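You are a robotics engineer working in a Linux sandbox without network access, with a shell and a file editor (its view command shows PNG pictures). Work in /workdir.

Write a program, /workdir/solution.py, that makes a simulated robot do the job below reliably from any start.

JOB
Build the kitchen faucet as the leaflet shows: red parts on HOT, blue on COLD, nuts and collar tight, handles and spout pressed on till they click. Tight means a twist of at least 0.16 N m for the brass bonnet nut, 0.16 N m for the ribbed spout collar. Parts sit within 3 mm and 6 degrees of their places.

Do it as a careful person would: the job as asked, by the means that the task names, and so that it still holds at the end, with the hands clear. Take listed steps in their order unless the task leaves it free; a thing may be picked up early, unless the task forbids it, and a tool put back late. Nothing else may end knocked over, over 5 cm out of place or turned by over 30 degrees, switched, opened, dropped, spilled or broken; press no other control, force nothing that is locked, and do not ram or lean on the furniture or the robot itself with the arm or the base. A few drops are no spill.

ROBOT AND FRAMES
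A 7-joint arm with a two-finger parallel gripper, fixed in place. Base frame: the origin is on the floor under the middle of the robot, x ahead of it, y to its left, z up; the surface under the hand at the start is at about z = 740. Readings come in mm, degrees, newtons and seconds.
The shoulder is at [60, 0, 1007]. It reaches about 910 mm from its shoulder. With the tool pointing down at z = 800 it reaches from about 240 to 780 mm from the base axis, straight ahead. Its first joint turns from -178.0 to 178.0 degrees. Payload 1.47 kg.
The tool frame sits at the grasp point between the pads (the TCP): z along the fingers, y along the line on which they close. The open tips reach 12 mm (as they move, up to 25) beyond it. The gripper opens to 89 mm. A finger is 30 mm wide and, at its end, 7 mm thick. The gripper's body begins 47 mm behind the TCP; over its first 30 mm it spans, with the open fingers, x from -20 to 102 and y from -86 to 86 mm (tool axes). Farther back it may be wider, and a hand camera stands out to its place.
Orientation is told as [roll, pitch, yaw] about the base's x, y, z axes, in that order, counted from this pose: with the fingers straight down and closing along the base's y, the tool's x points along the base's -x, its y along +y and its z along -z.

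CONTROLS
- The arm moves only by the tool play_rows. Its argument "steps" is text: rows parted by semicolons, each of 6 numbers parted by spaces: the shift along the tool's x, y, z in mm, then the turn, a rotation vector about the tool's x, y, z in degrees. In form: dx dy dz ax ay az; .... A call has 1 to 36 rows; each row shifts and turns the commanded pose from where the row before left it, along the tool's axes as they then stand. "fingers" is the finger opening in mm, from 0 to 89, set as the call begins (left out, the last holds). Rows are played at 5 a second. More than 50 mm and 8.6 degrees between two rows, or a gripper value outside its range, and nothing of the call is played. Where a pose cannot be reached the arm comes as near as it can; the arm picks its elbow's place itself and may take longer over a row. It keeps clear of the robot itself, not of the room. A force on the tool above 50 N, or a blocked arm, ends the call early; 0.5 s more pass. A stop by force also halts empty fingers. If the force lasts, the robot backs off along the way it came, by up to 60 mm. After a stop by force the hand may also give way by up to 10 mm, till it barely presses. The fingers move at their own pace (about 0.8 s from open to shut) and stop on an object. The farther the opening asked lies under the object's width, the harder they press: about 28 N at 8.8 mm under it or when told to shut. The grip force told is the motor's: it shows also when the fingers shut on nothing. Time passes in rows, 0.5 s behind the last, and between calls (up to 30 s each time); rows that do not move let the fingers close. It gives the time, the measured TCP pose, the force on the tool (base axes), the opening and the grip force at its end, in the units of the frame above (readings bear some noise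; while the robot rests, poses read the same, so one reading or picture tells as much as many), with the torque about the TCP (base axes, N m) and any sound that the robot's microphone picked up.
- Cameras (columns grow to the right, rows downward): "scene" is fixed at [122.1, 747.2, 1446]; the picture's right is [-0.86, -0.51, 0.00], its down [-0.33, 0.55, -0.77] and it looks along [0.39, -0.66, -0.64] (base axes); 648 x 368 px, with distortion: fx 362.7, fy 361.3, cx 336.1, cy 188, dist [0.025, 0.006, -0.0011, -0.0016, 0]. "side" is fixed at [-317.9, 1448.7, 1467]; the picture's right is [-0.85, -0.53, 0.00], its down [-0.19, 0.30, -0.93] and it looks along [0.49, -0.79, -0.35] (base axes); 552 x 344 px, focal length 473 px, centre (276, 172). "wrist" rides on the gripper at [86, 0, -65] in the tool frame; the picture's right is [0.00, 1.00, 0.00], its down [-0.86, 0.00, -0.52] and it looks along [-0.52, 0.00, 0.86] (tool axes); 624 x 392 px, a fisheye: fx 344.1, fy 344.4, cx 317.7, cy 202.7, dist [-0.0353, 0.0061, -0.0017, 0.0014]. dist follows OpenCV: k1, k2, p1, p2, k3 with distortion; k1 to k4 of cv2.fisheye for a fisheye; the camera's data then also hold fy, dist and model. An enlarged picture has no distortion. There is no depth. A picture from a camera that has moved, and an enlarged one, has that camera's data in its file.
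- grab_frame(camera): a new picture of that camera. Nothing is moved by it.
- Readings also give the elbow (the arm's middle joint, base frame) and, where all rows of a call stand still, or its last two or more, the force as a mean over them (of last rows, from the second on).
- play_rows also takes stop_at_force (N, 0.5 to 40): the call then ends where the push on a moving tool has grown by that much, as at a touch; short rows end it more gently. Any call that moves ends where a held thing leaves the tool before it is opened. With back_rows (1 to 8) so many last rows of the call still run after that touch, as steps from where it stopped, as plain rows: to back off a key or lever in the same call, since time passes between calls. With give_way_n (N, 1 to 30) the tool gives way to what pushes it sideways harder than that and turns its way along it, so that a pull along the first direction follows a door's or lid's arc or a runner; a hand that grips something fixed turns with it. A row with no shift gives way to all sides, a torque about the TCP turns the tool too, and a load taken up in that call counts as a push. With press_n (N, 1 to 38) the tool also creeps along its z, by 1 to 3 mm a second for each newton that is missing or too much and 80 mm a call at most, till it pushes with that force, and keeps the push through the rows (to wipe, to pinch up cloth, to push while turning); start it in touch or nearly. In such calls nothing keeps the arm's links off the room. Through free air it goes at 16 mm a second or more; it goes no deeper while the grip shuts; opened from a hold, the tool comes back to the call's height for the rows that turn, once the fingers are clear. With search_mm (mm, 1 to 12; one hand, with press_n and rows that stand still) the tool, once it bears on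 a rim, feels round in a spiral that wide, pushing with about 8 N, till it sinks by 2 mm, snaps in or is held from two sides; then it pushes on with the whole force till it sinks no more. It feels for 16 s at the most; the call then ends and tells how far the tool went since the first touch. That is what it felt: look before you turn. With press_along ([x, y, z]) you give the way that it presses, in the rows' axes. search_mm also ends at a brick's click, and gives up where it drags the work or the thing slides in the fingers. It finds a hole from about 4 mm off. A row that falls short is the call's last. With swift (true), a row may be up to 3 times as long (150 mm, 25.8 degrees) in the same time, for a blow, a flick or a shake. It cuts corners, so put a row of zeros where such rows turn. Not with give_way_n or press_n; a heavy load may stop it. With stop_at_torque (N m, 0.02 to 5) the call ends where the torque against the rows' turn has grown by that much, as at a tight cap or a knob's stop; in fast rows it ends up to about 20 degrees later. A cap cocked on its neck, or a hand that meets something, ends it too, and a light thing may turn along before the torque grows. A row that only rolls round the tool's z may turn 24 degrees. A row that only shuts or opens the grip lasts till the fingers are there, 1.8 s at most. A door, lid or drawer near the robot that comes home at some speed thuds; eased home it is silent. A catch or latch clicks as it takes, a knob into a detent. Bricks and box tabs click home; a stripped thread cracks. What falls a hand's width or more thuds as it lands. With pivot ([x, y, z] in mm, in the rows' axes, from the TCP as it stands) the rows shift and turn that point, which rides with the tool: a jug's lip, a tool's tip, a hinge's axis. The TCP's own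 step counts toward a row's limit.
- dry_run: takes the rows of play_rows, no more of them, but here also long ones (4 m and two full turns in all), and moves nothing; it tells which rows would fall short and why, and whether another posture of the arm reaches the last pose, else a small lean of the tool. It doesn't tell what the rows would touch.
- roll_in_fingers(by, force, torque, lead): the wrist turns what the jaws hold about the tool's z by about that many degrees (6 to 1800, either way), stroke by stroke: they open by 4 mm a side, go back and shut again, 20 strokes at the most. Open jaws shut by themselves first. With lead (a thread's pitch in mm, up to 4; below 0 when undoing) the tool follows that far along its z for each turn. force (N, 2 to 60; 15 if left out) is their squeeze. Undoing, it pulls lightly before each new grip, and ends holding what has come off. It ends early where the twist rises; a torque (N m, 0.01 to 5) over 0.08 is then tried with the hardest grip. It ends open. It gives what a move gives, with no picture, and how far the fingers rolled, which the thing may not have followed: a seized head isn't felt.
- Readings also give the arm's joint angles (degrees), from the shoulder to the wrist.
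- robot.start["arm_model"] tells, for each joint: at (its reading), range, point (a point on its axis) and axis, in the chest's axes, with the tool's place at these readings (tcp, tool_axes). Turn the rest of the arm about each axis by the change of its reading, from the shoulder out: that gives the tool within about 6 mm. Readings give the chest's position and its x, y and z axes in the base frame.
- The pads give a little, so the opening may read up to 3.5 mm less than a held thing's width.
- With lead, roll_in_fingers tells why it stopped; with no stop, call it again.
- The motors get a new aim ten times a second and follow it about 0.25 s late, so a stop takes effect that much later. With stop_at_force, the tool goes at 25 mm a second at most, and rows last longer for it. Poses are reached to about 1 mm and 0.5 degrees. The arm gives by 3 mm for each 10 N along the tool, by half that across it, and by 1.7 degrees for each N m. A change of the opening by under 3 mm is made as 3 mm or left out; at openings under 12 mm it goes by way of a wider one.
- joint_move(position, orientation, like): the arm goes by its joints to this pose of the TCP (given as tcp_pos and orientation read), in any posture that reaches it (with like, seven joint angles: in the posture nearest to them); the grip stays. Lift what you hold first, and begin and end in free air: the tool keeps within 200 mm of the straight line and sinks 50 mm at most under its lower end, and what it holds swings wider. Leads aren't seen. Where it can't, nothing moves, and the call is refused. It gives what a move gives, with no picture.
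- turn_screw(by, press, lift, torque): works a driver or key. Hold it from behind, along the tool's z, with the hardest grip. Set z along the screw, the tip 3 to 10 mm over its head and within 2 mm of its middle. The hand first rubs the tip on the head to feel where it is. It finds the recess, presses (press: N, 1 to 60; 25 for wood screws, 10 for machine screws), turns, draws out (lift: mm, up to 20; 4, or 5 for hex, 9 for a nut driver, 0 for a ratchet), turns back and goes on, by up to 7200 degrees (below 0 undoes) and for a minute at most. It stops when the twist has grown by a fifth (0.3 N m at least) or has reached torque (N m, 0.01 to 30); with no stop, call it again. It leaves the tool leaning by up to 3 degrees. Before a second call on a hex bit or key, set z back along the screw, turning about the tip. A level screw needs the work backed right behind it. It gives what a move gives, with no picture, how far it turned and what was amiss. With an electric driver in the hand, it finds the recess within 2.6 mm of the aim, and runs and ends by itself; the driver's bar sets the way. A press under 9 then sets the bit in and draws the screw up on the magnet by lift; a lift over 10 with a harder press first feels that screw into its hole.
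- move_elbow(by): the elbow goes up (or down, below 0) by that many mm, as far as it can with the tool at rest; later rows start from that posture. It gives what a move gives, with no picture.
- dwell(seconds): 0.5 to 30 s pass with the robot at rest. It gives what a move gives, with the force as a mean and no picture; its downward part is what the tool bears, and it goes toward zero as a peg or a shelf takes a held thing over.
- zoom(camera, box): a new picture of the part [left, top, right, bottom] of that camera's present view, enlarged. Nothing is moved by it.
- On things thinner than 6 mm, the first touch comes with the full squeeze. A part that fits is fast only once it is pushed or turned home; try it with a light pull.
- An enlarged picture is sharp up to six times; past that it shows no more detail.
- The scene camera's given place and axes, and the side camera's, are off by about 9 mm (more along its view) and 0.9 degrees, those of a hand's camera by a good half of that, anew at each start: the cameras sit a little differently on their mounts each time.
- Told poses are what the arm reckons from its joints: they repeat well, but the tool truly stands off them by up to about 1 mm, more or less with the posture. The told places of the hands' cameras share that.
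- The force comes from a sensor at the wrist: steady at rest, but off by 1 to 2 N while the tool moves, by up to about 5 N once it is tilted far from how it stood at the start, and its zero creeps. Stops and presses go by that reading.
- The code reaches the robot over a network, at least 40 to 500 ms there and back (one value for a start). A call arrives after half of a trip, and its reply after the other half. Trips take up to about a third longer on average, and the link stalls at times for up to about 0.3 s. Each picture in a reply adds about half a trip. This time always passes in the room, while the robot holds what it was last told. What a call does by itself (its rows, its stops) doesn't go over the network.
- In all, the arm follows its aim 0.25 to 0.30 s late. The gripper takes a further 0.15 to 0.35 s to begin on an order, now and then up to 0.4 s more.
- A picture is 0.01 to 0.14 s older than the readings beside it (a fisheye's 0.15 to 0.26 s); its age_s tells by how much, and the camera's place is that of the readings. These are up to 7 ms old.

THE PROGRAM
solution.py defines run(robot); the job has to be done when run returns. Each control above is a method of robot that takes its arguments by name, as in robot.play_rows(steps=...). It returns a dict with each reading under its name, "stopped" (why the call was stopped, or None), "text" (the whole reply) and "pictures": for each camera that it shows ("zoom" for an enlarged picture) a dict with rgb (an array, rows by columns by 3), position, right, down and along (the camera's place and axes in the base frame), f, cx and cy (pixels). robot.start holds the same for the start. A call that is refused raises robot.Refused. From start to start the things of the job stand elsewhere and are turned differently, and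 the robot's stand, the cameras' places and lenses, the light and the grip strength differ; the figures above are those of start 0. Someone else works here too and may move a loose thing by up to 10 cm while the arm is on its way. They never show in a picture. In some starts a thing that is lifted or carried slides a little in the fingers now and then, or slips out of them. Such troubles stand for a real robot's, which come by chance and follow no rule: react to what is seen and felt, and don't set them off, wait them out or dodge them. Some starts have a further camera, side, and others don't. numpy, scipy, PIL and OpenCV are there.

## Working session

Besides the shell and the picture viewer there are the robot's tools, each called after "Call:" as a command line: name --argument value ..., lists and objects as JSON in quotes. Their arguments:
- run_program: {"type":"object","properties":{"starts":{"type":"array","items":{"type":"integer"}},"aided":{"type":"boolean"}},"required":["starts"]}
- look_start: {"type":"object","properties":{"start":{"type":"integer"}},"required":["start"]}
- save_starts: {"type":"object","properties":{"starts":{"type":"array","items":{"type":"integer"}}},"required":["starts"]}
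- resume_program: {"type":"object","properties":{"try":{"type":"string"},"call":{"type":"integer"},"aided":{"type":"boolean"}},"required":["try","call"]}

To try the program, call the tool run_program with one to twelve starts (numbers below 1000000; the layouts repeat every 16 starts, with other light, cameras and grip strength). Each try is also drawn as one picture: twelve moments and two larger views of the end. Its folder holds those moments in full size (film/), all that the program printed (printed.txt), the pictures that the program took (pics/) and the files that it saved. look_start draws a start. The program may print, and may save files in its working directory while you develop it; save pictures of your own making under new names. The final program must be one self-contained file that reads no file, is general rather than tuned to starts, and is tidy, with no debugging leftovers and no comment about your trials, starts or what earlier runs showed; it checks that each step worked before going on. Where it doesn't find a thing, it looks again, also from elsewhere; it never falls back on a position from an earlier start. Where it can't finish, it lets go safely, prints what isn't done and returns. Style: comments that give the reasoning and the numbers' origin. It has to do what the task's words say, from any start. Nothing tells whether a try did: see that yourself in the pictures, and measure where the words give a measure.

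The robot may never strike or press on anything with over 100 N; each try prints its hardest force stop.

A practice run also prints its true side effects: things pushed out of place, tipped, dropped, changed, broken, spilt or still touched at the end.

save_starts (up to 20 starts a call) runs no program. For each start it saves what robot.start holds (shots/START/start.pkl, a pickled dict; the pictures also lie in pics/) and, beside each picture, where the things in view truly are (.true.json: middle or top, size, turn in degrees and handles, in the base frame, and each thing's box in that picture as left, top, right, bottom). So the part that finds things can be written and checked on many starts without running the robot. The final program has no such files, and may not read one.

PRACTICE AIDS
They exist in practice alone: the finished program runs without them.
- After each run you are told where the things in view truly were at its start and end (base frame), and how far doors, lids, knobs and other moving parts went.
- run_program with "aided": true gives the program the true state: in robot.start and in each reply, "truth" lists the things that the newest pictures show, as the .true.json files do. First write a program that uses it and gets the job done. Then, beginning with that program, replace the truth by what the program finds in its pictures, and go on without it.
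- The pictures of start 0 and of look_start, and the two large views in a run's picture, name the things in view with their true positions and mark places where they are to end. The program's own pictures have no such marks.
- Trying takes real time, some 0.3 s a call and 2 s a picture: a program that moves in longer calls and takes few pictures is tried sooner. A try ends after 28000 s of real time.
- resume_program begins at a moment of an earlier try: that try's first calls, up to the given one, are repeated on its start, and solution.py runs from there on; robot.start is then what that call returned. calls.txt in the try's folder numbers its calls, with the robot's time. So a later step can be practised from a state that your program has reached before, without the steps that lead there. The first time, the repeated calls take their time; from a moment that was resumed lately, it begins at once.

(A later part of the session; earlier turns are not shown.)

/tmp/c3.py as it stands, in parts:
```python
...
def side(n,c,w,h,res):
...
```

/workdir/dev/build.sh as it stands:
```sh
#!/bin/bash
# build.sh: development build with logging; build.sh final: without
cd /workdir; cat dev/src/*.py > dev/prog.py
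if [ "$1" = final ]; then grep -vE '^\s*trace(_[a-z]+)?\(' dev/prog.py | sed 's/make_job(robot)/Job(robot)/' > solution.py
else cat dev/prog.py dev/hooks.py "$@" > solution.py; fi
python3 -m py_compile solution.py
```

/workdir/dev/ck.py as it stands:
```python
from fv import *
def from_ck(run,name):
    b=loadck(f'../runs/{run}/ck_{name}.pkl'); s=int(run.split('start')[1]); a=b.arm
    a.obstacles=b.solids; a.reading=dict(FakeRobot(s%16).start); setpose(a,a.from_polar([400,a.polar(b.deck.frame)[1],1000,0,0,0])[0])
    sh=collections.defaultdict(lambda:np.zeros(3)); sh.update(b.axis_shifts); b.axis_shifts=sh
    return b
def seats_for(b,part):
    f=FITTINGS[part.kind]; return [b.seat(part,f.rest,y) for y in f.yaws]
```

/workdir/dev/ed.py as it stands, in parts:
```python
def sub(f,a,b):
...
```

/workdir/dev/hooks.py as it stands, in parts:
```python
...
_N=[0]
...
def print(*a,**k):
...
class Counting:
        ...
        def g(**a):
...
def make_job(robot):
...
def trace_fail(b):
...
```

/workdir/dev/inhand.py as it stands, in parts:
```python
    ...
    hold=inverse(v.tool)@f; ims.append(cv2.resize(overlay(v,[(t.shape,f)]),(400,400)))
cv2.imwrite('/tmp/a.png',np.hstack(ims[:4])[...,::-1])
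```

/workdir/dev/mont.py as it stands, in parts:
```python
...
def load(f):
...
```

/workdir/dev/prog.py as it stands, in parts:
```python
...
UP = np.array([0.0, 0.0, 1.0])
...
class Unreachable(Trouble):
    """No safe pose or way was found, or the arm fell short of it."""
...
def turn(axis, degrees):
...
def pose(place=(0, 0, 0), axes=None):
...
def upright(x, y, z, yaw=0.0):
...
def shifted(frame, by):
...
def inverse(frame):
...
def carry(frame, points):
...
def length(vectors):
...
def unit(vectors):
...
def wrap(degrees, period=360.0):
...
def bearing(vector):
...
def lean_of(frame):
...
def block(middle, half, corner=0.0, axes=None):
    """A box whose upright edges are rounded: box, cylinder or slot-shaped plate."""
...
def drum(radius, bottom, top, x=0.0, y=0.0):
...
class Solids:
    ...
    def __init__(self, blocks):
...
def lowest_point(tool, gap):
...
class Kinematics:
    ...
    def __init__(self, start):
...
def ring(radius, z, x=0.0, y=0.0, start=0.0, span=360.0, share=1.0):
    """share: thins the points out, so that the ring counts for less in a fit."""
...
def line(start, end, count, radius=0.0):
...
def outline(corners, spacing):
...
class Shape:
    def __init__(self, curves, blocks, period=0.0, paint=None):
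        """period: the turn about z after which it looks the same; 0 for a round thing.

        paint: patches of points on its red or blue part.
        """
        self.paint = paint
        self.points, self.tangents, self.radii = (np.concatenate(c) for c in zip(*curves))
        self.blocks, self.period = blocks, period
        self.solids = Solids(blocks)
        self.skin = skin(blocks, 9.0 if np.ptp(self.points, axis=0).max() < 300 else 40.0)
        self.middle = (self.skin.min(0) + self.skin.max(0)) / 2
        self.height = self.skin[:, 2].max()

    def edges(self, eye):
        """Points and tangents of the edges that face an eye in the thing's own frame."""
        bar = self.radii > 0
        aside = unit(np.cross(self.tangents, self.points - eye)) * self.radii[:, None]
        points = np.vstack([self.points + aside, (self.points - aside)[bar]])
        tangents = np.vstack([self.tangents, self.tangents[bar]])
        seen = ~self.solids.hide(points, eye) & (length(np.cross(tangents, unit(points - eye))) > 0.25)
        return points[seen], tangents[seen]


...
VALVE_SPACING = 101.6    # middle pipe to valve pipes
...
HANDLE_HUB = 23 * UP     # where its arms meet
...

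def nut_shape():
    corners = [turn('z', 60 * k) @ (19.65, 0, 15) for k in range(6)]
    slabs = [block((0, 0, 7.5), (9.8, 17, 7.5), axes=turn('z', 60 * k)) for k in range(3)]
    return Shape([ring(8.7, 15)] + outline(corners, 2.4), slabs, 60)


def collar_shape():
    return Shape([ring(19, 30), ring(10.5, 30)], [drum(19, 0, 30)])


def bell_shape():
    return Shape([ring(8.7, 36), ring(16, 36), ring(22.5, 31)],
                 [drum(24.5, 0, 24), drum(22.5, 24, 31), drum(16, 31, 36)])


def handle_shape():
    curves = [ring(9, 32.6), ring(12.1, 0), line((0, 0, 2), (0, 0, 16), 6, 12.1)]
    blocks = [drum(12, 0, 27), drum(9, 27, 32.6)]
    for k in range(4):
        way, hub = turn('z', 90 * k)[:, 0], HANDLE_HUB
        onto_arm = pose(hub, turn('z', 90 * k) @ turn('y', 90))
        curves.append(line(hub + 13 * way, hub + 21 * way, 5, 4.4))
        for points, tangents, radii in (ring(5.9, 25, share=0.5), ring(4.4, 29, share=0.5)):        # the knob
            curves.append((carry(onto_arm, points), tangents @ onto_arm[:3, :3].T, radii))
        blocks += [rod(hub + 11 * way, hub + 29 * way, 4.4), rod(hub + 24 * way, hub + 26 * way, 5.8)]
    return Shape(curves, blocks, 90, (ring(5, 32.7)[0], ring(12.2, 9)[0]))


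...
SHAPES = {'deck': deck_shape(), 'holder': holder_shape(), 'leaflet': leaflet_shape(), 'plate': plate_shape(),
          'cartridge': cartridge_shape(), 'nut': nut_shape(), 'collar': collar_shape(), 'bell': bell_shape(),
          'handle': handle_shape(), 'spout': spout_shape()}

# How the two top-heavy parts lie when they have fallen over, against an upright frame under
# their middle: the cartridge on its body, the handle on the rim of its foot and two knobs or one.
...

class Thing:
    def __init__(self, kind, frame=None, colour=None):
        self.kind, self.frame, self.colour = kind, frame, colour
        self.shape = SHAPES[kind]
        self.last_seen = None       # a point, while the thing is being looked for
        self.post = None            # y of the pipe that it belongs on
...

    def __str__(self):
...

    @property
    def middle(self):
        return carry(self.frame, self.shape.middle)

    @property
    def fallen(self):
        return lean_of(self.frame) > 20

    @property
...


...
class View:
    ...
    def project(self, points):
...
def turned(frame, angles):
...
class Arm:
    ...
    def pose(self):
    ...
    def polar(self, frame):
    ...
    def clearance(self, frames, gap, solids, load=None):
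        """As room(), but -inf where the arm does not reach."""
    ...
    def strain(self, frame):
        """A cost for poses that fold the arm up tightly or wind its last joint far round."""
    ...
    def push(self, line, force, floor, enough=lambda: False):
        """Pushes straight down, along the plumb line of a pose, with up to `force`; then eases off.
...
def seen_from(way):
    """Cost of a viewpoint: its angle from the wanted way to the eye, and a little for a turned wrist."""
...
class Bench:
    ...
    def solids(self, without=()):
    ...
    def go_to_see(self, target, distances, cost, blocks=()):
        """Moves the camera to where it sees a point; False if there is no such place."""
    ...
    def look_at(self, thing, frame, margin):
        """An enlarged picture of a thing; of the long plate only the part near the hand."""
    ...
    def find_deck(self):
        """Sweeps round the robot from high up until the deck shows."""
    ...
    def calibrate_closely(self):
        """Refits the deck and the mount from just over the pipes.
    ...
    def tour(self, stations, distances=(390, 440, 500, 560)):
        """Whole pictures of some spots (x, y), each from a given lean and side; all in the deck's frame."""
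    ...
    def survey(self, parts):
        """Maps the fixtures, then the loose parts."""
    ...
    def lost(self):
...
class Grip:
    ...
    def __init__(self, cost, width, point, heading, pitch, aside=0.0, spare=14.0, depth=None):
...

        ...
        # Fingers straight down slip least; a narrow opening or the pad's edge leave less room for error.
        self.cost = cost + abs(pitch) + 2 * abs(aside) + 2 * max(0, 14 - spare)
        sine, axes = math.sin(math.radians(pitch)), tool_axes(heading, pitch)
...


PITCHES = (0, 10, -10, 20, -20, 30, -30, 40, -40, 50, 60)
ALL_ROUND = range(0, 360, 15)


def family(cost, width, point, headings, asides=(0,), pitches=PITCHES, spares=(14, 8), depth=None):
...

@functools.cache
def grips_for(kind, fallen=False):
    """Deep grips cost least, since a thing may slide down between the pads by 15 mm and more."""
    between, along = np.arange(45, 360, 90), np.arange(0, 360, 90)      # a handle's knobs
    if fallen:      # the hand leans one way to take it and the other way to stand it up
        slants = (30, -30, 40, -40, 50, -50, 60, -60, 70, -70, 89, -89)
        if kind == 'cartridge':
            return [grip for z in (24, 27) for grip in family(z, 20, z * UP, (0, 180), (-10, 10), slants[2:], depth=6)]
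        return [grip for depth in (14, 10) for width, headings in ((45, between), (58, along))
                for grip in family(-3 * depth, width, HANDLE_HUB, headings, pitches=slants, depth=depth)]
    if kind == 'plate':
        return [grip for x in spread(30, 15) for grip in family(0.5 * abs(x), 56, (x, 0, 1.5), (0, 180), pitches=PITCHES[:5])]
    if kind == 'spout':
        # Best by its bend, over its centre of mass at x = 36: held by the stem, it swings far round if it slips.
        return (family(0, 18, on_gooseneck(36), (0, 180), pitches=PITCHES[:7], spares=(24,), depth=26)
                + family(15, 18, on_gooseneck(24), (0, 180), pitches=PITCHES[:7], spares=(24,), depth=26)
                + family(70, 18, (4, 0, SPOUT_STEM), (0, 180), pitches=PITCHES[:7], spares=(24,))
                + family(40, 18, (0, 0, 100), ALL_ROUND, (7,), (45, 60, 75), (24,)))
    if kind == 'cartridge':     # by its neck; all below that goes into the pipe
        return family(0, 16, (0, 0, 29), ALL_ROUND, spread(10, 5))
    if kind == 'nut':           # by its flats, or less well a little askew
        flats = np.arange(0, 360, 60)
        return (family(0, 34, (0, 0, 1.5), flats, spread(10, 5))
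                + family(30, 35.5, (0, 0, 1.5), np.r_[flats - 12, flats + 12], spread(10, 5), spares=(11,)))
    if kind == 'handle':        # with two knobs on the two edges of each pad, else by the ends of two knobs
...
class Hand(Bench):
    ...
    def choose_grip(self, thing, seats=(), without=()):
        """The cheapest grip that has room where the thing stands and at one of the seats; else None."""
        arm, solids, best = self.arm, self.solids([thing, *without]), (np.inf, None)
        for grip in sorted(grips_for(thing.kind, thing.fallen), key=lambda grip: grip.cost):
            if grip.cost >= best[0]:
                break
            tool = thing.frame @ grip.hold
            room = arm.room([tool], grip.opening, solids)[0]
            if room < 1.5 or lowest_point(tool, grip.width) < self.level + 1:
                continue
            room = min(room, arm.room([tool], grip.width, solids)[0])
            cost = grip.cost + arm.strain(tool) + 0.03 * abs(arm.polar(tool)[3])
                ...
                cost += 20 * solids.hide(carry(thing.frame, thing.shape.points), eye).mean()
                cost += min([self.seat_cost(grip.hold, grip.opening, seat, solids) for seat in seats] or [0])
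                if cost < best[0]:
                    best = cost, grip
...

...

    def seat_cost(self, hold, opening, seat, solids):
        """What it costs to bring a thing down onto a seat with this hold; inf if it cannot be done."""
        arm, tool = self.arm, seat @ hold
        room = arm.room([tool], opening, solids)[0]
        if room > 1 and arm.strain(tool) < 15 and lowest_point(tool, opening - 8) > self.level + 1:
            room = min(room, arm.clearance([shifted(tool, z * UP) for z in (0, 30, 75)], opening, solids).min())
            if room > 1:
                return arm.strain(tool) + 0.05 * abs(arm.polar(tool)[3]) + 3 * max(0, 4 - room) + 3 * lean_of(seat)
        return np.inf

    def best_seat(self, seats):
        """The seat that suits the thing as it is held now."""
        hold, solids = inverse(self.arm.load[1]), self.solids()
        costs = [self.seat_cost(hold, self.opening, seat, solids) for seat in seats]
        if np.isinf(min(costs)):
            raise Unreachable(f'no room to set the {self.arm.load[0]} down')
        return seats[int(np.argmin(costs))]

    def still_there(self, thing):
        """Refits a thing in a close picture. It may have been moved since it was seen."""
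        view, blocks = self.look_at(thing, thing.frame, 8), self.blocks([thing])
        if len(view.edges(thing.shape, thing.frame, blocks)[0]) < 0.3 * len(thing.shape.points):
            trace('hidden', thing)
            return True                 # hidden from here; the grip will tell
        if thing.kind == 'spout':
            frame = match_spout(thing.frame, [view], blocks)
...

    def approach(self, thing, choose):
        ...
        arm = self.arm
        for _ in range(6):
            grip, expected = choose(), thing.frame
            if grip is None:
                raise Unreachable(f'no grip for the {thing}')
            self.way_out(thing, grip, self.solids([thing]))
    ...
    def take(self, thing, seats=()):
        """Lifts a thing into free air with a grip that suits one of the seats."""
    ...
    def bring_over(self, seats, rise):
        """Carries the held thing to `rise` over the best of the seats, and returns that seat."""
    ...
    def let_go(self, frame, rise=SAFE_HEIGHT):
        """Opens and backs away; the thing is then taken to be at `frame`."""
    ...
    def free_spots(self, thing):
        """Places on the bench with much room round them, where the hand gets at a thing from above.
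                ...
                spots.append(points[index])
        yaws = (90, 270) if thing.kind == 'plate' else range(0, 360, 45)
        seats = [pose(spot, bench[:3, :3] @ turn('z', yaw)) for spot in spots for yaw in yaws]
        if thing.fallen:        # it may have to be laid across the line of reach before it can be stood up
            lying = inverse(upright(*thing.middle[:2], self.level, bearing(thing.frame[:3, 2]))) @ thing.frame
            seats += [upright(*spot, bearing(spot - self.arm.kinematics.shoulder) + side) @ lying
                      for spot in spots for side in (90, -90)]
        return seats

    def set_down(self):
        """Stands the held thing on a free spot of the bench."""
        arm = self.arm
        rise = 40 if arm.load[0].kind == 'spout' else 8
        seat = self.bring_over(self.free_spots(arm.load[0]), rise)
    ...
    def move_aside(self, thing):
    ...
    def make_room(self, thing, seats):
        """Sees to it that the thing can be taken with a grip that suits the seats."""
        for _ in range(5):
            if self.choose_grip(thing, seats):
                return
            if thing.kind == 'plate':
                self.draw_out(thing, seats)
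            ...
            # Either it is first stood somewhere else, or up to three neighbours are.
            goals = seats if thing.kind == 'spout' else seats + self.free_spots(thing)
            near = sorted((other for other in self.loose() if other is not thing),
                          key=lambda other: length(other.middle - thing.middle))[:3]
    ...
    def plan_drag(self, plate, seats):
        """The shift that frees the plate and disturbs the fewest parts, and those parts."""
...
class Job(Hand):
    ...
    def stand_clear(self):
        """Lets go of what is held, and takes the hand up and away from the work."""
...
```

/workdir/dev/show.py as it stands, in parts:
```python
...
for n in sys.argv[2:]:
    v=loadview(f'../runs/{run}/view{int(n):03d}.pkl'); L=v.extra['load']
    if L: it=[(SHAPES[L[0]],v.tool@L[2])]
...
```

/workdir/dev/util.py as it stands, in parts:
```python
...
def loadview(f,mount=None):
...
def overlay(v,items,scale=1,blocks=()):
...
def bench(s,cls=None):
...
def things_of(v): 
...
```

```bash
cd /workdir; cat dev/ed.py; cp -r dev/src /tmp/src_before_B; cat > dev/x.py <<'EOF'
from ed import *
sub('30_shapes','''    def __init__(self, curves, blocks, period=0.0, paint=None):
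        """period: the turn about z after which it looks the same; 0 for a round thing.

        paint: patches of points on its red or blue part.
        """
        self.paint = paint
        self.points, self.tangents, self.radii = (np.concatenate(c) for c in zip(*curves))
''','''    def __init__(self, curves, blocks, period=0.0, paint=None, underside=()):
        """period: the turn about z after which it looks the same; 0 for a round thing.

        paint: patches of points on its red or blue part.
        underside: more curves, which count only when it is seen from the side or from below.
        """
        self.paint = paint
        self.points, self.tangents, self.radii = self.from_above = [np.concatenate(c) for c in zip(*curves)]
        self.from_below = [np.concatenate(c) for c in zip(*curves, *underside)]
''')
sub('30_shapes','''        bar = self.radii > 0
        aside = unit(np.cross(self.tangents, self.points - eye)) * self.radii[:, None]
        points = np.vstack([self.points + aside, (self.points - aside)[bar]])
        tangents = np.vstack([self.tangents, self.tangents[bar]])
''','''        points, tangents, radii = self.from_above if unit(eye - self.middle)[2] > 0.4 else self.from_below
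        bar = radii > 0
        aside = unit(np.cross(tangents, points - eye)) * radii[:, None]
        points = np.vstack([points + aside, (points - aside)[bar]])
        tangents = np.vstack([tangents, tangents[bar]])
''')
between('30_shapes','def nut_shape():','def handle_shape():','''def nut_shape():
    corners = np.array([turn('z', 60 * k) @ (19.65, 0, 0) for k in range(6)])
    slabs = [block((0, 0, 7.5), (9.8, 17, 7.5), axes=turn('z', 60 * k)) for k in range(3)]
    return Shape([ring(8.7, 15)] + outline(corners + 15 * UP, 2.4), slabs, 60,
                 underside=[ring(14.3, 0)] + outline(corners, 2.4) + [line(c, c + 15 * UP, 6) for c in corners])


def collar_shape():
    return Shape([ring(19, 30), ring(10.5, 30)], [drum(19, 0, 30)],
                 underside=[ring(19, 0), ring(14.3, 0), line(2 * UP, 28 * UP, 10, 19)])


def bell_shape():
    return Shape([ring(8.7, 36), ring(16, 36), ring(22.5, 31)], [drum(24.5, 0, 24), drum(22.5, 24, 31), drum(16, 31, 36)],
                 underside=[ring(24.5, 0), ring(21.5, 0), line(2 * UP, 22 * UP, 8, 24.5)])


''')
between('30_shapes','# How the two top-heavy parts lie','class Thing:','''# How the small parts lie when they have fallen over, against an upright frame under their middle:
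# first on their side, then upside down. The handle lies on the rim of its foot and two knobs or one.
FALLEN = {'cartridge': [pose((-31, 0, 10.1), turn('y', 90))],
          'handle': [pose((-17, 0, 10.4), turn('y', 60.3) @ turn('z', 45)), pose((-14, 0, 8.8), turn('y', 47))],
          'nut': [pose((-7.5, 0, 17), turn('y', 90) @ turn('z', 30)), pose(15 * UP, turn('y', 180))],
          'collar': [pose((-15, 0, 19), turn('y', 90)), pose(30 * UP, turn('y', 180))],
          'bell': [pose((-18, 0, 24.5), turn('y', 90)), pose(36 * UP, turn('y', 180))]}


''')
sub('30_shapes','''    @property
    def blocks(self):''','''    @property
    def upside_down(self):
        return lean_of(self.frame) > 160

    @property
    def blocks(self):''')
sub('70_grips','''self.cost = cost + abs(pitch) + 2''','''self.cost = cost + abs(wrap(pitch, 180)) + 2''')
between('70_grips','@functools.cache','''    if kind == 'plate':''','''@functools.cache
def righting_grips(kind, upside_down):
    """For a fallen part. The hand leans one way to take it and the other way to set it down.

    That turns it by a quarter turn, so a part that is upside down is first laid on its side.
    """
    slants = np.array([30, -30, 40, -40, 50, -50, 60, -60, 70, -70, 89, -89])
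    if kind == 'cartridge':
        return [grip for z in (24, 27) for grip in family(z, 20, z * UP, (0, 180), (-10, 10), slants[2:], depth=6)]
    if kind == 'handle':
        return [grip for depth in (14, 10) for width, headings in ((45, BETWEEN_KNOBS), (58, ALONG_KNOBS))
                for grip in family(-3 * depth, width, HANDLE_HUB, headings, pitches=slants, depth=depth)]
    # The nut lies on a flat, so it is taken by its corners, and it is so low that only the pads' corners reach it.
    width, z, asides, depth, headings = {'nut': (39, 7.5, (10,), 4, np.arange(30, 360, 60)),
                                         'collar': (38, 15, (0, 5), 7, range(0, 360, 30)),
                                         'bell': (49, 14, (-5, 0, 5), 7, range(0, 360, 30))}[kind]
    return family(0, width, z * UP, headings, asides, np.array([-30, 55, 60, 70]) + 180 * upside_down, (14,), depth)


@functools.cache
def grips_for(kind):
    """Deep grips cost least, since a thing may slide down between the pads by 15 mm and more."""
    between, along = BETWEEN_KNOBS, ALONG_KNOBS
''')
sub('70_grips','''ALL_ROUND = range(0, 360, 15)
''','''ALL_ROUND = range(0, 360, 15)
BETWEEN_KNOBS, ALONG_KNOBS = np.arange(45, 360, 90), np.arange(0, 360, 90)      # of a handle
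''')
sub('80_hand','''        for grip in sorted(grips_for(thing.kind, thing.fallen), key=lambda grip: grip.cost):
''','''        grips = righting_grips(thing.kind, thing.upside_down) if thing.fallen else grips_for(thing.kind)
        for grip in sorted(grips, key=lambda grip: grip.cost):
''')
sub('80_hand','''            tool = thing.frame @ grip.hold
            room = arm.room([tool], grip.opening, solids)[0]
            if room < 1.5 or lowest_point(tool, grip.width) < self.level + 1:
                continue
''','''            tool = thing.frame @ grip.hold
            room = arm.room([tool], grip.opening, solids)[0]
            if room < 1.5 or lowest_point(tool, grip.width) < self.level + 1:
                continue
''')
sub('80_hand','''                cost += min([self.seat_cost(grip.hold, grip.opening, seat, solids) for seat in seats] or [0])
''','''                cost += min(self.seat_costs(grip.hold, grip.opening, seats, solids), default=0)
''')
between('80_hand','    def seat_cost(self','    def still_there','''    def seat_cost(self, hold, opening, seat, solids):
        """What it costs to bring a thing down onto a seat with this hold; inf if it cannot be done."""
        arm, tool = self.arm, seat @ hold
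        if abs(tool[2, 1]) > 0.45 or tool[2, 2] > 0.1:      # one finger would lie under it, or both point upward
            return np.inf
        room = arm.room([tool], opening, solids)[0]
        if room > 1 and arm.strain(tool) < 15 and lowest_point(tool, opening - 8) > self.level + 1:
            room = min(room, arm.clearance([shifted(tool, z * UP) for z in (0, 30, 75)], opening, solids).min())
            if room > 1:
                return arm.strain(tool) + 0.05 * abs(arm.polar(tool)[3]) + 3 * max(0, 4 - room)
        return np.inf

    def seat_costs(self, hold, opening, seats, solids):
        """The same for several seats; those on which it stands up are much preferred."""
        least = min(map(lean_of, seats), default=0)
        return [self.seat_cost(hold, opening, seat, solids) + 3 * (lean_of(seat) - least) for seat in seats]

    def best_seat(self, seats):
        """The seat that suits the thing as it is held now."""
        costs = self.seat_costs(inverse(self.arm.load[1]), self.opening, seats, self.solids())
        if np.isinf(min(costs, default=np.inf)):
            raise Unreachable(f'no room to set the {self.arm.load[0]} down')
        return seats[int(np.argmin(costs))]

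''')
between('80_hand','''        yaws = (90, 270) if thing.kind == 'plate' else range(0, 360, 45)''','    def set_down(self):','''        yaws = (90, 270) if thing.kind == 'plate' else range(0, 360, 45)
        standing = [pose(spot, bench[:3, :3] @ turn('z', yaw)) for spot in spots for yaw in yaws]
        # A fallen part may have to be laid across the line of reach before it can be stood up.
        across = [upright(*spot, bearing(spot - self.arm.kinematics.shoulder) + side) for spot in spots for side in (90, -90)]
        if thing.upside_down:
            return [seat for frame in across for seat in turned(frame @ FALLEN[thing.kind][0], range(0, 360, thing.shape.period or 30))]
        if thing.fallen:
            lying = inverse(upright(*thing.middle[:2], self.level, bearing(thing.frame[:3, 2]))) @ thing.frame
            return standing + [frame @ lying for frame in across]
        return standing

''')
sub('80_hand','''        for _ in range(5):
            if self.choose_grip(thing, seats):
                return
''','''        for _ in range(6):
            if not thing.fallen and self.choose_grip(thing, seats):
                return
''')
sub('80_hand','''            goals = seats if thing.kind == 'spout' else seats + self.free_spots(thing)
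''','''            goals = ([] if thing.fallen else seats) + ([] if thing.kind == 'spout' else self.free_spots(thing))
''')
EOF
cd dev; python3 x.py; ./build.sh; cat > y.py <<'EOF'
from ck import *
for run in ('037_start71','037_start79'):
    b=from_ck(run,'survey'); p=b.steps[0][0]; p.post=0; t=time.time()
    s,h=b.plan_drag(p,seats_for(b,p)); print(s,[str(x) for x in h],time.time()-t)
b=from_ck('037_start75','survey')
for i in (3,5,6):
    p=b.steps[i][0]; f0=p.frame
    for r,rest in enumerate(FALLEN[p.kind]):
        for yaw in (0,70,140,210,280):
            p.frame=upright(*f0[:3,3],yaw)@rest; t=time.time(); seats=b.free_spots(p); g=b.choose_grip(p,seats)
            if g is None: print(p,r,yaw,None,round(time.time()-t,1)); continue
            c=b.seat_costs(g.hold,g.opening,seats,b.solids([p])); s=seats[int(np.argmin(c))]
            print(p,r,yaw,g.pitch,round(g.cost),b.arm.polar(p.frame@g.hold)[[0,3,4,5]].round(),'->',round(lean_of(s)),b.arm.polar(s@g.hold)[[0,3,4,5]].round(),round(time.time()-t,1))
    p.frame=f0
EOF
python3 y.py
```

```text
def sub(f,a,b):
    f='/workdir/dev/src/'+f+'.py'; s=open(f).read(); assert s.count(a)==1,(f,s.count(a),a); open(f,'w').write(s.replace(a,b))
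def between(f,a,z,b):
    f='/workdir/dev/src/'+f+'.py'; s=open(f).read(); assert s.count(a)==1,(f,s.count(a),a); i=s.index(a); j=s.index(z,i+1) if z else len(s); open(f,'w').write(s[:i]+b+s[j:])
[-70.     0.09   0.  ] [] 4.037593603134155
[-59.99  60.01   0.  ] [] 2.005927562713623
nut 0 0 60 80 [579. -53. -30.  -0.] -> 0 [580. -40.  60.   0.] 0.2
nut 0 70 70 90 [584.  15. -20.  -0.] -> 90 [590.  88. -20.  -0.] 0.1
nut 0 140 60 80 [570.  84. -30.  -0.] -> 0 [580. -40.  60.   0.] 0.2
nut 0 210 None 0.0
nut 0 280 60 80 [ 556. -133.  -30.   -0.] -> 0 [580. -40.  60.   0.] 0.2
nut 1 0 240 80 [567. -86.  60.   0.] -> 90 [590. -88. -30.   0.] 0.1
nut 1 70 240 80 [565. -76.  60.   0.] -> 90 [590. -88. -30.   0.] 0.1
nut 1 140 240 80 [563. -65.  60.   0.] -> 90 [590.  88. -30.   0.] 0.1
nut 1 210 240 80 [561. -55.  60.  -0.] -> 90 [590.  88. -30.  -0.] 0.1
nut 1 280 240 80 [ 572. -106.   60.   -0.] -> 90 [590. -88. -30.   0.] 0.1
collar 0 0 None 0.1
collar 0 70 None 0.1
collar 0 140 -30 30 [639. -79.  60.   0.] -> 0 [579.  -2. -30.  -0.] 0.2
collar 0 210 None 0.0
collar 0 280 None 0.0
collar 1 0 150 30 [643.  81. -30.  -0.] -> 90 [626.  91.  60.  -0.] 0.1
collar 1 70 150 30 [646.  61. -30.   0.] -> 90 [626.  91.  60.  -0.] 0.1
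collar 1 140 150 30 [645.  71. -30.   0.] -> 90 [626.  91.  60.  -0.] 0.1
collar 1 210 150 30 [643.  81. -30.   0.] -> 90 [626.  91.  60.  -0.] 0.1
collar 1 280 150 30 [646.  61. -30.   0.] -> 90 [626.  91.  60.  -0.] 0.1
bell 0 0 -30 30 [498. 129.  60.   0.] -> 0 [568.  -1. -30.  -0.] 0.1
bell 0 70 55 65 [501.  18. -35.   0.] -> 0 [553. -47.  55.  -0.] 0.3
bell 0 140 -30 30 [493. -93.  60.   0.] -> 0 [568.  -1. -30.  -0.] 0.1
bell 0 210 None 0.1
bell 0 280 -30 30 [486.  49.  60.   0.] -> 0 [568.  -1. -30.  -0.] 0.1
bell 1 0 150 30 [500.   8. -30.  -0.] -> 90 [635. -92.  60.   0.] 0.2
bell 1 70 150 30 [500. -12. -30.   0.] -> 90 [635. -92.  60.  -0.] 0.1
bell 1 140 150 30 [500.  -2. -30.   0.] -> 90 [635. -92.  60.  -0.] 0.2
bell 1 210 150 30 [500.   8. -30.   0.] -> 90 [635. -92.  60.   0.] 0.2
bell 1 280 150 30 [500. -12. -30.  -0.] -> 90 [635. -92.  60.  -0.] 0.2
```

```bash
cd /workdir/dev; cat > x.py <<'EOF'
from ed import *
sub('70_grips','''    return family(0, width, z * UP, headings, asides, np.array([-30, 55, 60, 70]) + 180 * upside_down, (14,), depth)
''','''    return (family(0, width, z * UP, headings, asides, np.array([-30, 55, 60, 70]) + 180 * upside_down, (14,), depth)
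            + family(0, width, z * UP, headings, (0,), slants[-2:], (14,), depth=13))
''')
EOF
python3 x.py; cat > t8.py <<'EOF'
def run(robot):
    job=make_job(robot); arm=job.arm
    job.find_deck(); job.survey([p for p,_ in job.steps]); job.calibrate_closely()
    rng=np.random.default_rng(int(abs(robot.start['tcp_pos'][0])*10))
    _cg=job.choose_grip
    def tumble(part,rest,grips):
        g0,r0=grips_for,righting_grips
        globals()['grips_for']=lambda k:grips if k==part.kind else g0(k)
        globals()['righting_grips']=lambda k,u:grips
        try:
            f=part.frame; part.frame=upright(*f[:3,3]); spots=job.free_spots(part); part.frame=f
            if rest==0:
                spots=[upright(*s[:3,3],bearing(s[:3,3]-arm.kinematics.shoulder)+side+rng.uniform(-15,15)) for s in spots[::8] for side in (90,-90)]
            seats=[s for sp in spots for s in turned(sp@FALLEN[part.kind][rest],range(0,360,part.shape.period or 30) if rest==0 else (0,))]
            job.take(part,seats); seat=job.bring_over(seats,8); arm.push(arm.pose,3,arm.pose[2,3]-16); job.let_go(seat)
        finally: globals()['grips_for'],globals()['righting_grips']=g0,r0
    def shots(part,tag):
        x,y=carry(inverse(job.deck.frame),part.middle)[:2]+rng.uniform(-30,30,2); n=_N[0]
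        job.tour(((x,y,0,0),(x,y,35,180),(x,y,30,90),(x,y,30,270)),(300,350,400,460))
        if job.go_to_see(part.middle,(300,350,400,460),seen_from(UP),job.blocks([part])): job.look_at(part,part.frame,32)
        if job.go_to_see(part.middle,(220,260,300),seen_from(unit(np.array([-.5,.4,1.]))),job.blocks([part])): job.look_at(part,part.frame,12)
        print('SHOTS',part,tag,n+1,_N[0])
    for i in (6,5,3):
        part,side=job.steps[i]; part.post=side*job.hot_side*VALVE_SPACING
        try:
            for k in range(2):
                try: job.move_aside(part); break
                except Trouble as e: print('aside',e)
            tumble(part,0,righting_grips(part.kind,False)); shots(part,'lying')
            tumble(part,1,righting_grips(part.kind,True)); shots(part,'upside down')
            for k in range(3):
                if part.fallen:
                    job.move_aside(part); print('   now lean',round(lean_of(part.frame),1))
            shots(part,'righted')
        except Trouble as e:
            print(part,e); trace_fail(job)
            if arm.load: job.set_down()
            for t in job.lost(): job.things.remove(t)
    job.stand_clear()
EOF
./build.sh dev/t8.py
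```

```text
(no output)
```

Call:
run_program --starts '[1,2,5,6]' --aided true

```text
start 1: the program ran to its end; ended at 450 s after 279 calls; force stops 0; side effects: none; picture: runs/038_start1/film.png
truly, at the start (base frame, mm): chrome deck plate middle [307.0, 155.0, 746.0], turned -95.0 degrees; red valve cartridge middle [563.0, 53.0, 771.0], turned -147.0 degrees; chrome bell cover middle [347.0, 407.0, 758.0], turned -123.0 degrees; blue valve cartridge middle [353.0, -57.0, 771.0], turned -41.0 degrees; chrome bell cover middle [579.0, 471.0, 758.0], turned -77.0 degrees; brass bonnet nut middle [273.0, 456.0, 747.0], turned 19.0 degrees; brass bonnet nut middle [584.0, 334.0, 747.0], turned 41.0 degrees; red cross handle middle [357.0, -187.0, 756.0], turned -145.0 degrees; blue cross handle middle [452.0, -189.0, 756.0], turned 180.0 degrees; ribbed spout collar middle [511.0, 405.0, 755.0], turned -100.0 degrees; gooseneck spout middle [510.0, -172.0, 847.0], turned 0.0 degrees; steel panel cover middle [385.0, 617.0, 764.0], turned -90.0 degrees; green ground bar middle [520.0, 590.0, 755.0], turned -90.0 degrees
truly, at the end (base frame, mm): chrome deck plate middle [307.0, 155.0, 746.0], turned -95.0 degrees; red valve cartridge middle [563.0, 53.0, 771.0], turned -147.0 degrees; chrome bell cover middle [347.0, 407.0, 758.0], turned -123.0 degrees; blue valve cartridge middle [353.0, -57.0, 771.0], turned -41.0 degrees; chrome bell cover middle [434.0, 440.0, 765.0], turned 37.0 degrees; brass bonnet nut middle [273.0, 456.0, 747.0], turned 19.0 degrees; brass bonnet nut middle [561.0, 461.0, 747.0], turned 75.0 degrees; red cross handle middle [357.0, -187.0, 756.0], turned -145.0 degrees; blue cross handle middle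 [452.0, -189.0, 756.0], turned 180.0 degrees; ribbed spout collar middle [499.0, 368.0, 759.0], turned -126.0 degrees; gooseneck spout middle [510.0, -172.0, 847.0], turned 0.0 degrees
SHOTS bell lying 38 43
bell no grip for the bell
SHOTS collar lying 54 59
collar no grip for the collar
nut no grip for the nut

start 2: the program ran to its end; ended at 779 s after 456 calls; force stops 0; side effects: none; picture: runs/038_start2/film.png
truly, at the start (base frame, mm): chrome deck plate middle [241.0, 280.0, 746.0], turned 131.0 degrees; red valve cartridge middle [501.0, 350.0, 771.0], turned 39.0 degrees; chrome bell cover middle [173.0, 750.0, 758.0], turned 157.0 degrees; blue valve cartridge middle [298.0, 335.0, 771.0], turned -17.0 degrees; chrome bell cover middle [7.0, 466.0, 758.0], turned -99.0 degrees; brass bonnet nut middle [330.0, 534.0, 747.0], turned -121.0 degrees; brass bonnet nut middle [116.0, 605.0, 747.0], turned -79.0 degrees; red cross handle middle [485.0, 143.0, 756.0], turned 164.0 degrees; blue cross handle middle [601.0, 381.0, 756.0], turned 127.0 degrees; ribbed spout collar middle [123.0, 453.0, 755.0], turned -129.0 degrees; gooseneck spout middle [553.0, 239.0, 847.0], turned 45.0 degrees
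truly, at the end (base frame, mm): chrome deck plate middle [241.0, 280.0, 746.0], turned 131.0 degrees; chrome bell cover middle [173.0, 750.0, 758.0], turned 157.0 degrees; blue valve cartridge middle [298.0, 335.0, 771.0], turned -17.0 degrees; chrome bell cover middle [194.0, 648.0, 758.0], turned 171.0 degrees; brass bonnet nut middle [330.0, 534.0, 747.0], turned -121.0 degrees; brass bonnet nut middle [15.0, 533.0, 757.0], turned -174.0 degrees; red cross handle middle [485.0, 143.0, 756.0], turned 164.0 degrees; blue cross handle middle [601.0, 381.0, 756.0], turned 127.0 degrees; ribbed spout collar middle [-9.0, 528.0, 758.0], turned -174.0 degrees; gooseneck spout middle [553.0, 239.0, 847.0], turned 45.0 degrees
bell no free way
SHOTS collar lying 47 52
collar not found: collar
SHOTS nut lying 101 106
nut no grip for the nut

start 5: the program ran to its end; ended at 570 s after 314 calls; force stops 0; side effects: none; picture: runs/038_start5/film.png
truly, at the start (base frame, mm): chrome deck plate middle [215.0, 293.0, 746.0], turned 133.0 degrees; red valve cartridge middle [409.0, 233.0, 771.0], turned 27.0 degrees; chrome bell cover middle [270.0, 669.0, 758.0], turned -164.0 degrees; blue valve cartridge middle [277.0, 361.0, 771.0], turned 104.0 degrees; chrome bell cover middle [167.0, 479.0, 758.0], turned -39.0 degrees; brass bonnet nut middle [62.0, 492.0, 747.0], turned 146.0 degrees; brass bonnet nut middle [104.0, 429.0, 747.0], turned -41.0 degrees; red cross handle middle [446.0, 38.0, 756.0], turned -21.0 degrees; blue cross handle middle [588.0, 104.0, 756.0], turned 122.0 degrees; ribbed spout collar middle [111.0, 528.0, 755.0], turned 127.0 degrees; gooseneck spout middle [624.0, 169.0, 847.0], turned 45.0 degrees; steel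 panel cover middle [-23.0, 638.0, 764.0], turned -45.0 degrees
truly, at the end (base frame, mm): 
bell the bell slipped out of the fingers
SHOTS collar lying 44 49
collar no grip for the collar
SHOTS nut lying 60 65
nut no grip for the nut

start 6: the program ran to its end; ended at 773 s after 392 calls; force stops 0; side effects: none; picture: runs/038_start6/film.png
truly, at the start (base frame, mm): chrome deck plate middle [293.0, 424.0, 746.0], turned -18.0 degrees; red valve cartridge middle [410.0, 243.0, 771.0], turned 175.0 degrees; chrome bell cover middle [37.0, 588.0, 758.0], turned -64.0 degrees; chrome bell cover middle [194.0, 637.0, 758.0], turned -102.0 degrees; brass bonnet nut middle [135.0, 561.0, 747.0], turned 178.0 degrees; brass bonnet nut middle [184.0, 796.0, 747.0], turned -156.0 degrees; red cross handle middle [564.0, 239.0, 756.0], turned 175.0 degrees; blue cross handle middle [650.0, 414.0, 756.0], turned 108.0 degrees; ribbed spout collar middle [357.0, 650.0, 755.0], turned -82.0 degrees; gooseneck spout middle [624.0, 310.0, 847.0], turned 45.0 degrees; faucet leaflet middle [551.0, 716.0, 873.0], turned -49.0 degrees
truly, at the end (base frame, mm): 
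SHOTS bell lying 36 41
bell no grip for the bell
SHOTS collar lying 52 57
SHOTS collar upside down 65 70
collar the collar is not where it was
nut no grip for the nut
```

```bash
cd /workdir; for s in 1 2 5 6; do echo == $s; grep -vE '^\s+(p|q) |^lens|^close cal|^unwind' runs/038_start$s/log.txt | cut -c1-170 | tail -42; done
```

```text
== 1
  in hand bell 32 1.55 [0.87 0.76] [ 0.18 -0.03  0.13] [-0.    0.14  0.  ]
grip bell 47.3 (np.int64(-30), 49, 63, np.float64(40.0))
   rests [0.84 0.18 0.32]
close bell 34 1.77 [-0.51  0.11  0.  ] 0.0
   rests [0.73 0.24 0.16]
close bell 35 1.43 [0.39 0.39 0.  ] 0.0
  in hand bell 36 0.91 [0.59 0.52] [ 0.65  0.04 -0.02] [ 0.   0.2 -0. ]
  in hand bell 37 1.43 [0.7  0.74] [0.21 0.01 0.93] [0.   1.93 0.  ]
!! SHOTS bell lying 38 43
!! bell no grip for the bell
    approach < take < tumble < run
  ## at failure 287.9 [418.9, 464.3, 887.6] [-0.3, 0.2, -40.4] F [0.9, 0.2, 0.1] M [-0.03, 0.11, -0.01] gap 88.7 
moving aside collar
grip collar 0.1 (0, 38, 52, np.float64(0.0))
   rests [0.83 0.3  0.47]
close collar 45 1.51 [ 0.84 -0.19  0.  ] 0.0
   rests [0.84 0.3  0.47]
close collar 46 1.57 [ 0.31 -0.01  0.  ] 0.0
  in hand collar 47 1.01 [0.75 0.66] [-0.54 -0.11  0.57] [ 0.   -0.15  0.  ]
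  in hand collar 48 1.16 [0.8 0.7] [-0.08  0.09 -0.14] [-0.   -0.05 -0.  ]
grip collar 70.1 (np.int64(55), 38, 52, np.float64(65.0))
   rests [0.88 0.27 0.44]
close collar 50 1.75 [-0.95 -0.48  0.  ] 0.0
   rests [0.86 0.25 0.45]
close collar 51 1.69 [ 0.31 -0.22  0.  ] 0.0
  in hand collar 52 1.63 [0.99 0.86] [-0.5  -0.25  0.67] [-0.   -0.05  0.  ]
  in hand collar 53 1.56 [0.95 0.83] [0.01 0.03 0.07] [ 0.   -0.03  0.  ]
!! SHOTS collar lying 54 59
!! collar no grip for the collar
    approach < take < tumble < run
  ## at failure 407.1 [483.9, 391.7, 882.7] [0.3, 0.0, -50.1] F [0.7, 0.2, -0.6] M [-0.02, 0.1, 0.01] gap 88.7 
moving aside nut
grip nut 0.7 (0, 34, 48, np.float64(0.0))
   rests [0.99 0.29 0.57]
close nut 61 2.12 [ 1.03 -0.56  0.  ] 0.2
   rests [0.91 0.47 0.58]
close nut 62 1.84 [-0.01 -0.04  0.  ] 0.0
  in hand nut 63 1.36 [0.86 0.74] [-1.2  -0.21  1.08] [-0.   -0.63 -0.  ]
  in hand nut 64 1.44 [0.89 0.77] [-0.1   0.09  0.14] [-0.   -0.12  0.  ]
!! nut no grip for the nut
    approach < take < tumble < run
  ## at failure 446.2 [561.4, 460.5, 845.8] [0.2, 0.7, -134.8] F [0.7, -0.1, -0.7] M [0.03, 0.09, 0.01] gap 48.4 
== 2
checked collar 65 [167.19 361.22] 0 0.6
   rests [0.07 0.27 0.08]
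checked collar 66 [-30.73 297.26] 0 0.21
   rests [0.4  0.34 0.18]
checked collar 73 [402.64 169.92] 0 0.8
   rests [0.33 0.34 0.32]
checked collar 74 [307.27 198.54] 0 0.8
   rests [0.26 0.21 0.2 ]
checked collar 75 [113.22 603.86] 0 0.86
   rests [0.41 0.34 0.18]
checked collar 82 [402.84 169.49] 0 0.84
   rests [0.2  0.24 0.11]
checked collar 83 [483.32 142.66] 0 0.48
   rests [0.39 0.34 0.19]
checked collar 90 [402.79 169.65] 0 0.82
   rests [0.21 0.28 0.14]
checked collar 91 [483.5  142.92] 0 0.43
!! collar not found: collar
    seek < approach < take < tumble < run
  ## at failure 650.9 [450.3, 133.0, 955.5] [0.2, 29.9, -161.3] F [0.6, 0.2, 0.9] M [-0.05, 0.15, 0.01] gap 88.4 
moving aside nut
grip nut 0.4 (0, 34, 48, np.float64(0.0))
   rests [0.95 0.24 0.52]
close nut 93 1.99 [ 0.41 -0.13  0.  ] 0.0
   rests [0.84 0.31 0.55]
close nut 94 1.62 [0.3  0.09 0.  ] 0.0
  in hand nut 95 1.51 [0.93 0.81] [-1.17 -0.06  1.49] [ 0.   -0.84  0.  ]
  in hand nut 96 1.53 [0.9  0.79] [-0.12 -0.05  0.17] [ 0.   -0.09  0.  ]
grip nut 97.8 (np.int64(60), 39, 53, np.float64(80.0))
   rests [0.82 0.2  0.5 ]
close nut 97 1.77 [ 0.65 -0.1   0.  ] 0.3
   rests [0.89 0.17 0.53]
close nut 98 1.9 [-0.26 -0.53  0.  ] 0.0
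  in hand nut 99 1.86 [1.04 0.9 ] [-0.15  0.01 -0.27] [-0.    0.35 -0.  ]
  in hand nut 100 1.64 [0.97 0.84] [-0.08  0.01 -0.37] [-0.    2.46  0.  ]
!! SHOTS nut lying 101 106
grip nut 86.4 (np.int64(240), 39, 53, np.float64(80.0))
   rests [0.11 0.39 0.18]
close nut 107 0.97 [-4.41  7.63  3.54] 138.6
!! nut no grip for the nut
    approach < take < tumble < run
  ## at failure 769.8 [-4.6, 530.1, 849.1] [0.0, -30.0, 6.2] F [0.6, 0.2, 0.7] M [-0.04, 0.13, -0.01] gap 52.8 
== 5
  ## play_rows 244.6 [247.4, 658.7, 842.4] [0.0, -30.1, 134.9] F [-0.3, -0.1, -0.4] M [0.04, -0.02, -0.03] gap 36.4 ['stopped in row 4: the held thing left the tool; the 
!! bell the bell slipped out of the fingers
    call < _call2 < play < straight < take < tumble < run
  ## at failure 244.6 [247.4, 658.7, 842.4] [0.0, -30.1, 134.9] F [-0.3, -0.1, -0.4] M [0.04, -0.02, -0.03] gap 36.4 ['stopped in row 4: the held thing left the tool; the
moving aside collar
grip collar 0.3 (0, 38, 52, np.float64(0.0))
   rests [0.87 0.2  0.43]
close collar 35 1.61 [0.51 0.64 0.  ] 0.0
   rests [0.82 0.25 0.39]
close collar 36 1.53 [ 0.63 -0.05  0.  ] 0.0
  in hand collar 37 1.39 [0.9  0.78] [-0.83  0.33  0.72] [-0.   -0.47  0.  ]
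  in hand collar 38 1.2 [0.83 0.72] [-0.03 -0.02 -0.08] [-0.    0.04 -0.  ]
grip collar 38.3 (np.int64(-30), 38, 52, np.float64(30.0))
   rests [0.91 0.31 0.37]
close collar 40 1.72 [-0.67  1.27  0.  ] 0.0
   rests [0.82 0.3  0.37]
close collar 41 1.47 [-0.41  0.01  0.  ] 0.0
  in hand collar 42 1.06 [0.58 0.64] [-0.8  -0.04  1.61] [ 0.    1.52 -0.  ]
  in hand collar 43 0.9 [0.75 0.65] [-0.52  0.13  0.32] [-0.    0.64 -0.  ]
!! SHOTS collar lying 44 49
!! collar no grip for the collar
    approach < take < tumble < run
  ## at failure 402.8 [148.4, 585.0, 882.4] [-0.2, 0.1, -41.1] F [-0.2, 0.4, 0.0] M [-0.06, -0.05, -0.01] gap 88.8 
moving aside nut
grip nut 1.2 (0, 34, 48, np.float64(0.0))
   rests [0.77 0.19 0.52]
close nut 51 1.58 [0.61 0.19 0.  ] 0.8
   rests [0.82 0.29 0.46]
close nut 52 1.65 [0.37 0.55 0.  ] 0.2
  in hand nut 53 1.09 [0.7  0.61] [-1.46  0.24  1.11] [ 0.   -0.46  0.  ]
  in hand nut 54 1.4 [0.81 0.7 ] [ 0.2  -0.17  0.09] [ 0.02 -0.01 -2.  ]
grip nut 87.4 (np.int64(60), 39, 53, np.float64(80.0))
   rests [0.9  0.21 0.52]
close nut 56 1.83 [0.89 0.87 0.  ] 2.3
   rests [0.91 0.25 0.51]
close nut 57 1.91 [-0.17  0.01  0.  ] 0.0
  in hand nut 58 1.73 [1.   0.87] [-0.33  0.22  0.48] [-0.    0.02  0.  ]
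  in hand nut 59 1.51 [0.88 0.76] [ 0.03 -0.09 -0.02] [ 0.   -0.25  0.  ]
!! SHOTS nut lying 60 65
!! nut no grip for the nut
    approach < take < tumble < run
  ## at failure 564.9 [359.5, 159.4, 880.5] [-0.1, 0.0, -36.0] F [0.1, 0.7, -0.2] M [-0.1, 0.0, -0.02] gap 88.8 
== 6
  in hand collar 50 1.01 [0.79 0.43] [-0.07 -0.01  0.35] [ 0.   -0.35  0.  ]
  in hand collar 51 0.6 [0.49 0.48] [-0.11  0.02  0.06] [0.   0.02 0.  ]
!! SHOTS collar lying 52 57
grip collar 74.3 (np.int64(240), 38, 52, np.float64(70.0))
   rests [0.12 0.5  0.18]
close collar 59 1.13 [-0.78  1.34 -0.05] 150.0
grip collar 75.9 (np.int64(240), 38, 52, np.float64(70.0))
   rests [0.13 0.51 0.13]
close collar 61 1.14 [ 0.    0.08 -0.38] 0.0
   rests [-0.01  0.61  0.1 ]
close collar 62 1.24 [ 0.   -0.37  0.18] 0.6
  in hand collar 63 1.18 [0.5  0.62] [0.42 0.08 3.65] [ 0.   24.22 -0.  ]
  in hand collar 64 1.44 [0.84 0.73] [-0.4  -0.06  0.75] [0.   0.14 0.  ]
!! SHOTS collar upside down 65 70
moving aside collar
grip collar 35.8 (np.int64(150), 38, 52, np.float64(30.0))
   rests [0.13 0.36 0.05]
close collar 72 0.43 [-5.72  2.17 30.  ] 180.0
   rests [0.48 0.27 0.58]
checked collar 75 [319.59 288.96] 180 1.19
grip collar 35.9 (np.int64(150), 38, 52, np.float64(30.0))
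   rests [0.51 0.37 0.44]
close collar 77 1.07 [-0.26 -0.61 30.  ] 180.0
grip collar 44.5 (-20, 38, 52, np.float64(40.0))
   rests [0.47 0.27 0.45]
close collar 79 0.95 [-0.08  0.29  0.  ] 0.0
   rests [0.54 0.39 0.55]
close collar 80 1.13 [-0.15  0.09 30.  ] 180.0
!! collar the collar is not where it was
    reach_in < grasp < _grasp2 < take < move_aside < run
  ## at failure 713.7 [316.9, 301.7, 850.4] [0.2, -19.7, -75.2] F [0.0, -0.1, -0.1] M [0.0, 0.0, 0.01] gap 52.2 
moving aside nut
grip nut 32.9 (30, 34, 48, np.float64(30.0))
   rests [0.83 0.14 0.45]
close nut 82 1.75 [ 0.64 -0.17  0.  ] 0.5
   rests [0.77 0.14 0.49]
close nut 83 1.65 [0.14 0.28 0.  ] 0.1
  in hand nut 84 1.83 [1.   0.88] [-0.48 -0.11  0.54] [ 0.   -0.75  0.  ]
  in hand nut 85 1.52 [0.86 0.75] [-0.28  0.02  0.55] [ 0.   -1.34  0.  ]
!! nut no grip for the nut
    approach < take < tumble < run
  ## at failure 768.6 [264.1, 735.1, 850.8] [-0.5, 32.2, -90.4] F [-0.5, 0.6, -0.5] M [-0.03, -0.04, -0.05] gap 48.5 
```

```bash
cd /workdir/dev; cat > mshow.py <<'EOF'
# mshow.py RUN:n:KIND ... : views with the nearest thing of KIND (or the load) overlaid; KIND '-' = no overlay
from util import *
import sys
ims=[]; W=int(os.environ.get('W',400))
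for a in sys.argv[1:]:
    run,n,K=a.split(':'); v=loadview(f'../runs/{run}/view{int(n):03d}.pkl'); L=v.extra['load']
    if K=='-': it=[]
    elif L: it=[(SHAPES[L[0]],v.tool@L[2])]
    else:
        T=[t for t in things_of(v) if t.frame is not None and t.kind==K]
        t=min(T,key=lambda t:length(v.project(t.middle)-v.size/2)); it=[(t.shape,t.frame)]
    im=overlay(v,it); s=W/max(im.shape[:2]); im=cv2.resize(im,None,fx=s,fy=s,interpolation=cv2.INTER_AREA)
    o=np.zeros((W,W,3),np.uint8); o[:im.shape[0],:im.shape[1]]=im[:W,:W]; cv2.putText(o,run[4:]+':'+n,(4,16),0,.5,(255,255,0)); ims.append(o)
C=int(os.environ.get('C',4))
while len(ims)%C and len(ims)>C: ims.append(ims[0]*0)
cv2.imwrite('/tmp/a.png',np.vstack([np.hstack(ims[i:i+C]) for i in range(0,len(ims),C)])[...,::-1])
EOF
W=360 python3 mshow.py 038_start1:42:- 038_start1:43:- 038_start6:41:- 038_start1:59:- 038_start2:52:- 038_start5:49:- 038_start6:69:- 038_start6:70:- 038_start2:105:- 038_start2:106:- 038_start5:64:- 038_start5:65:-
```

```text
(no output)
```

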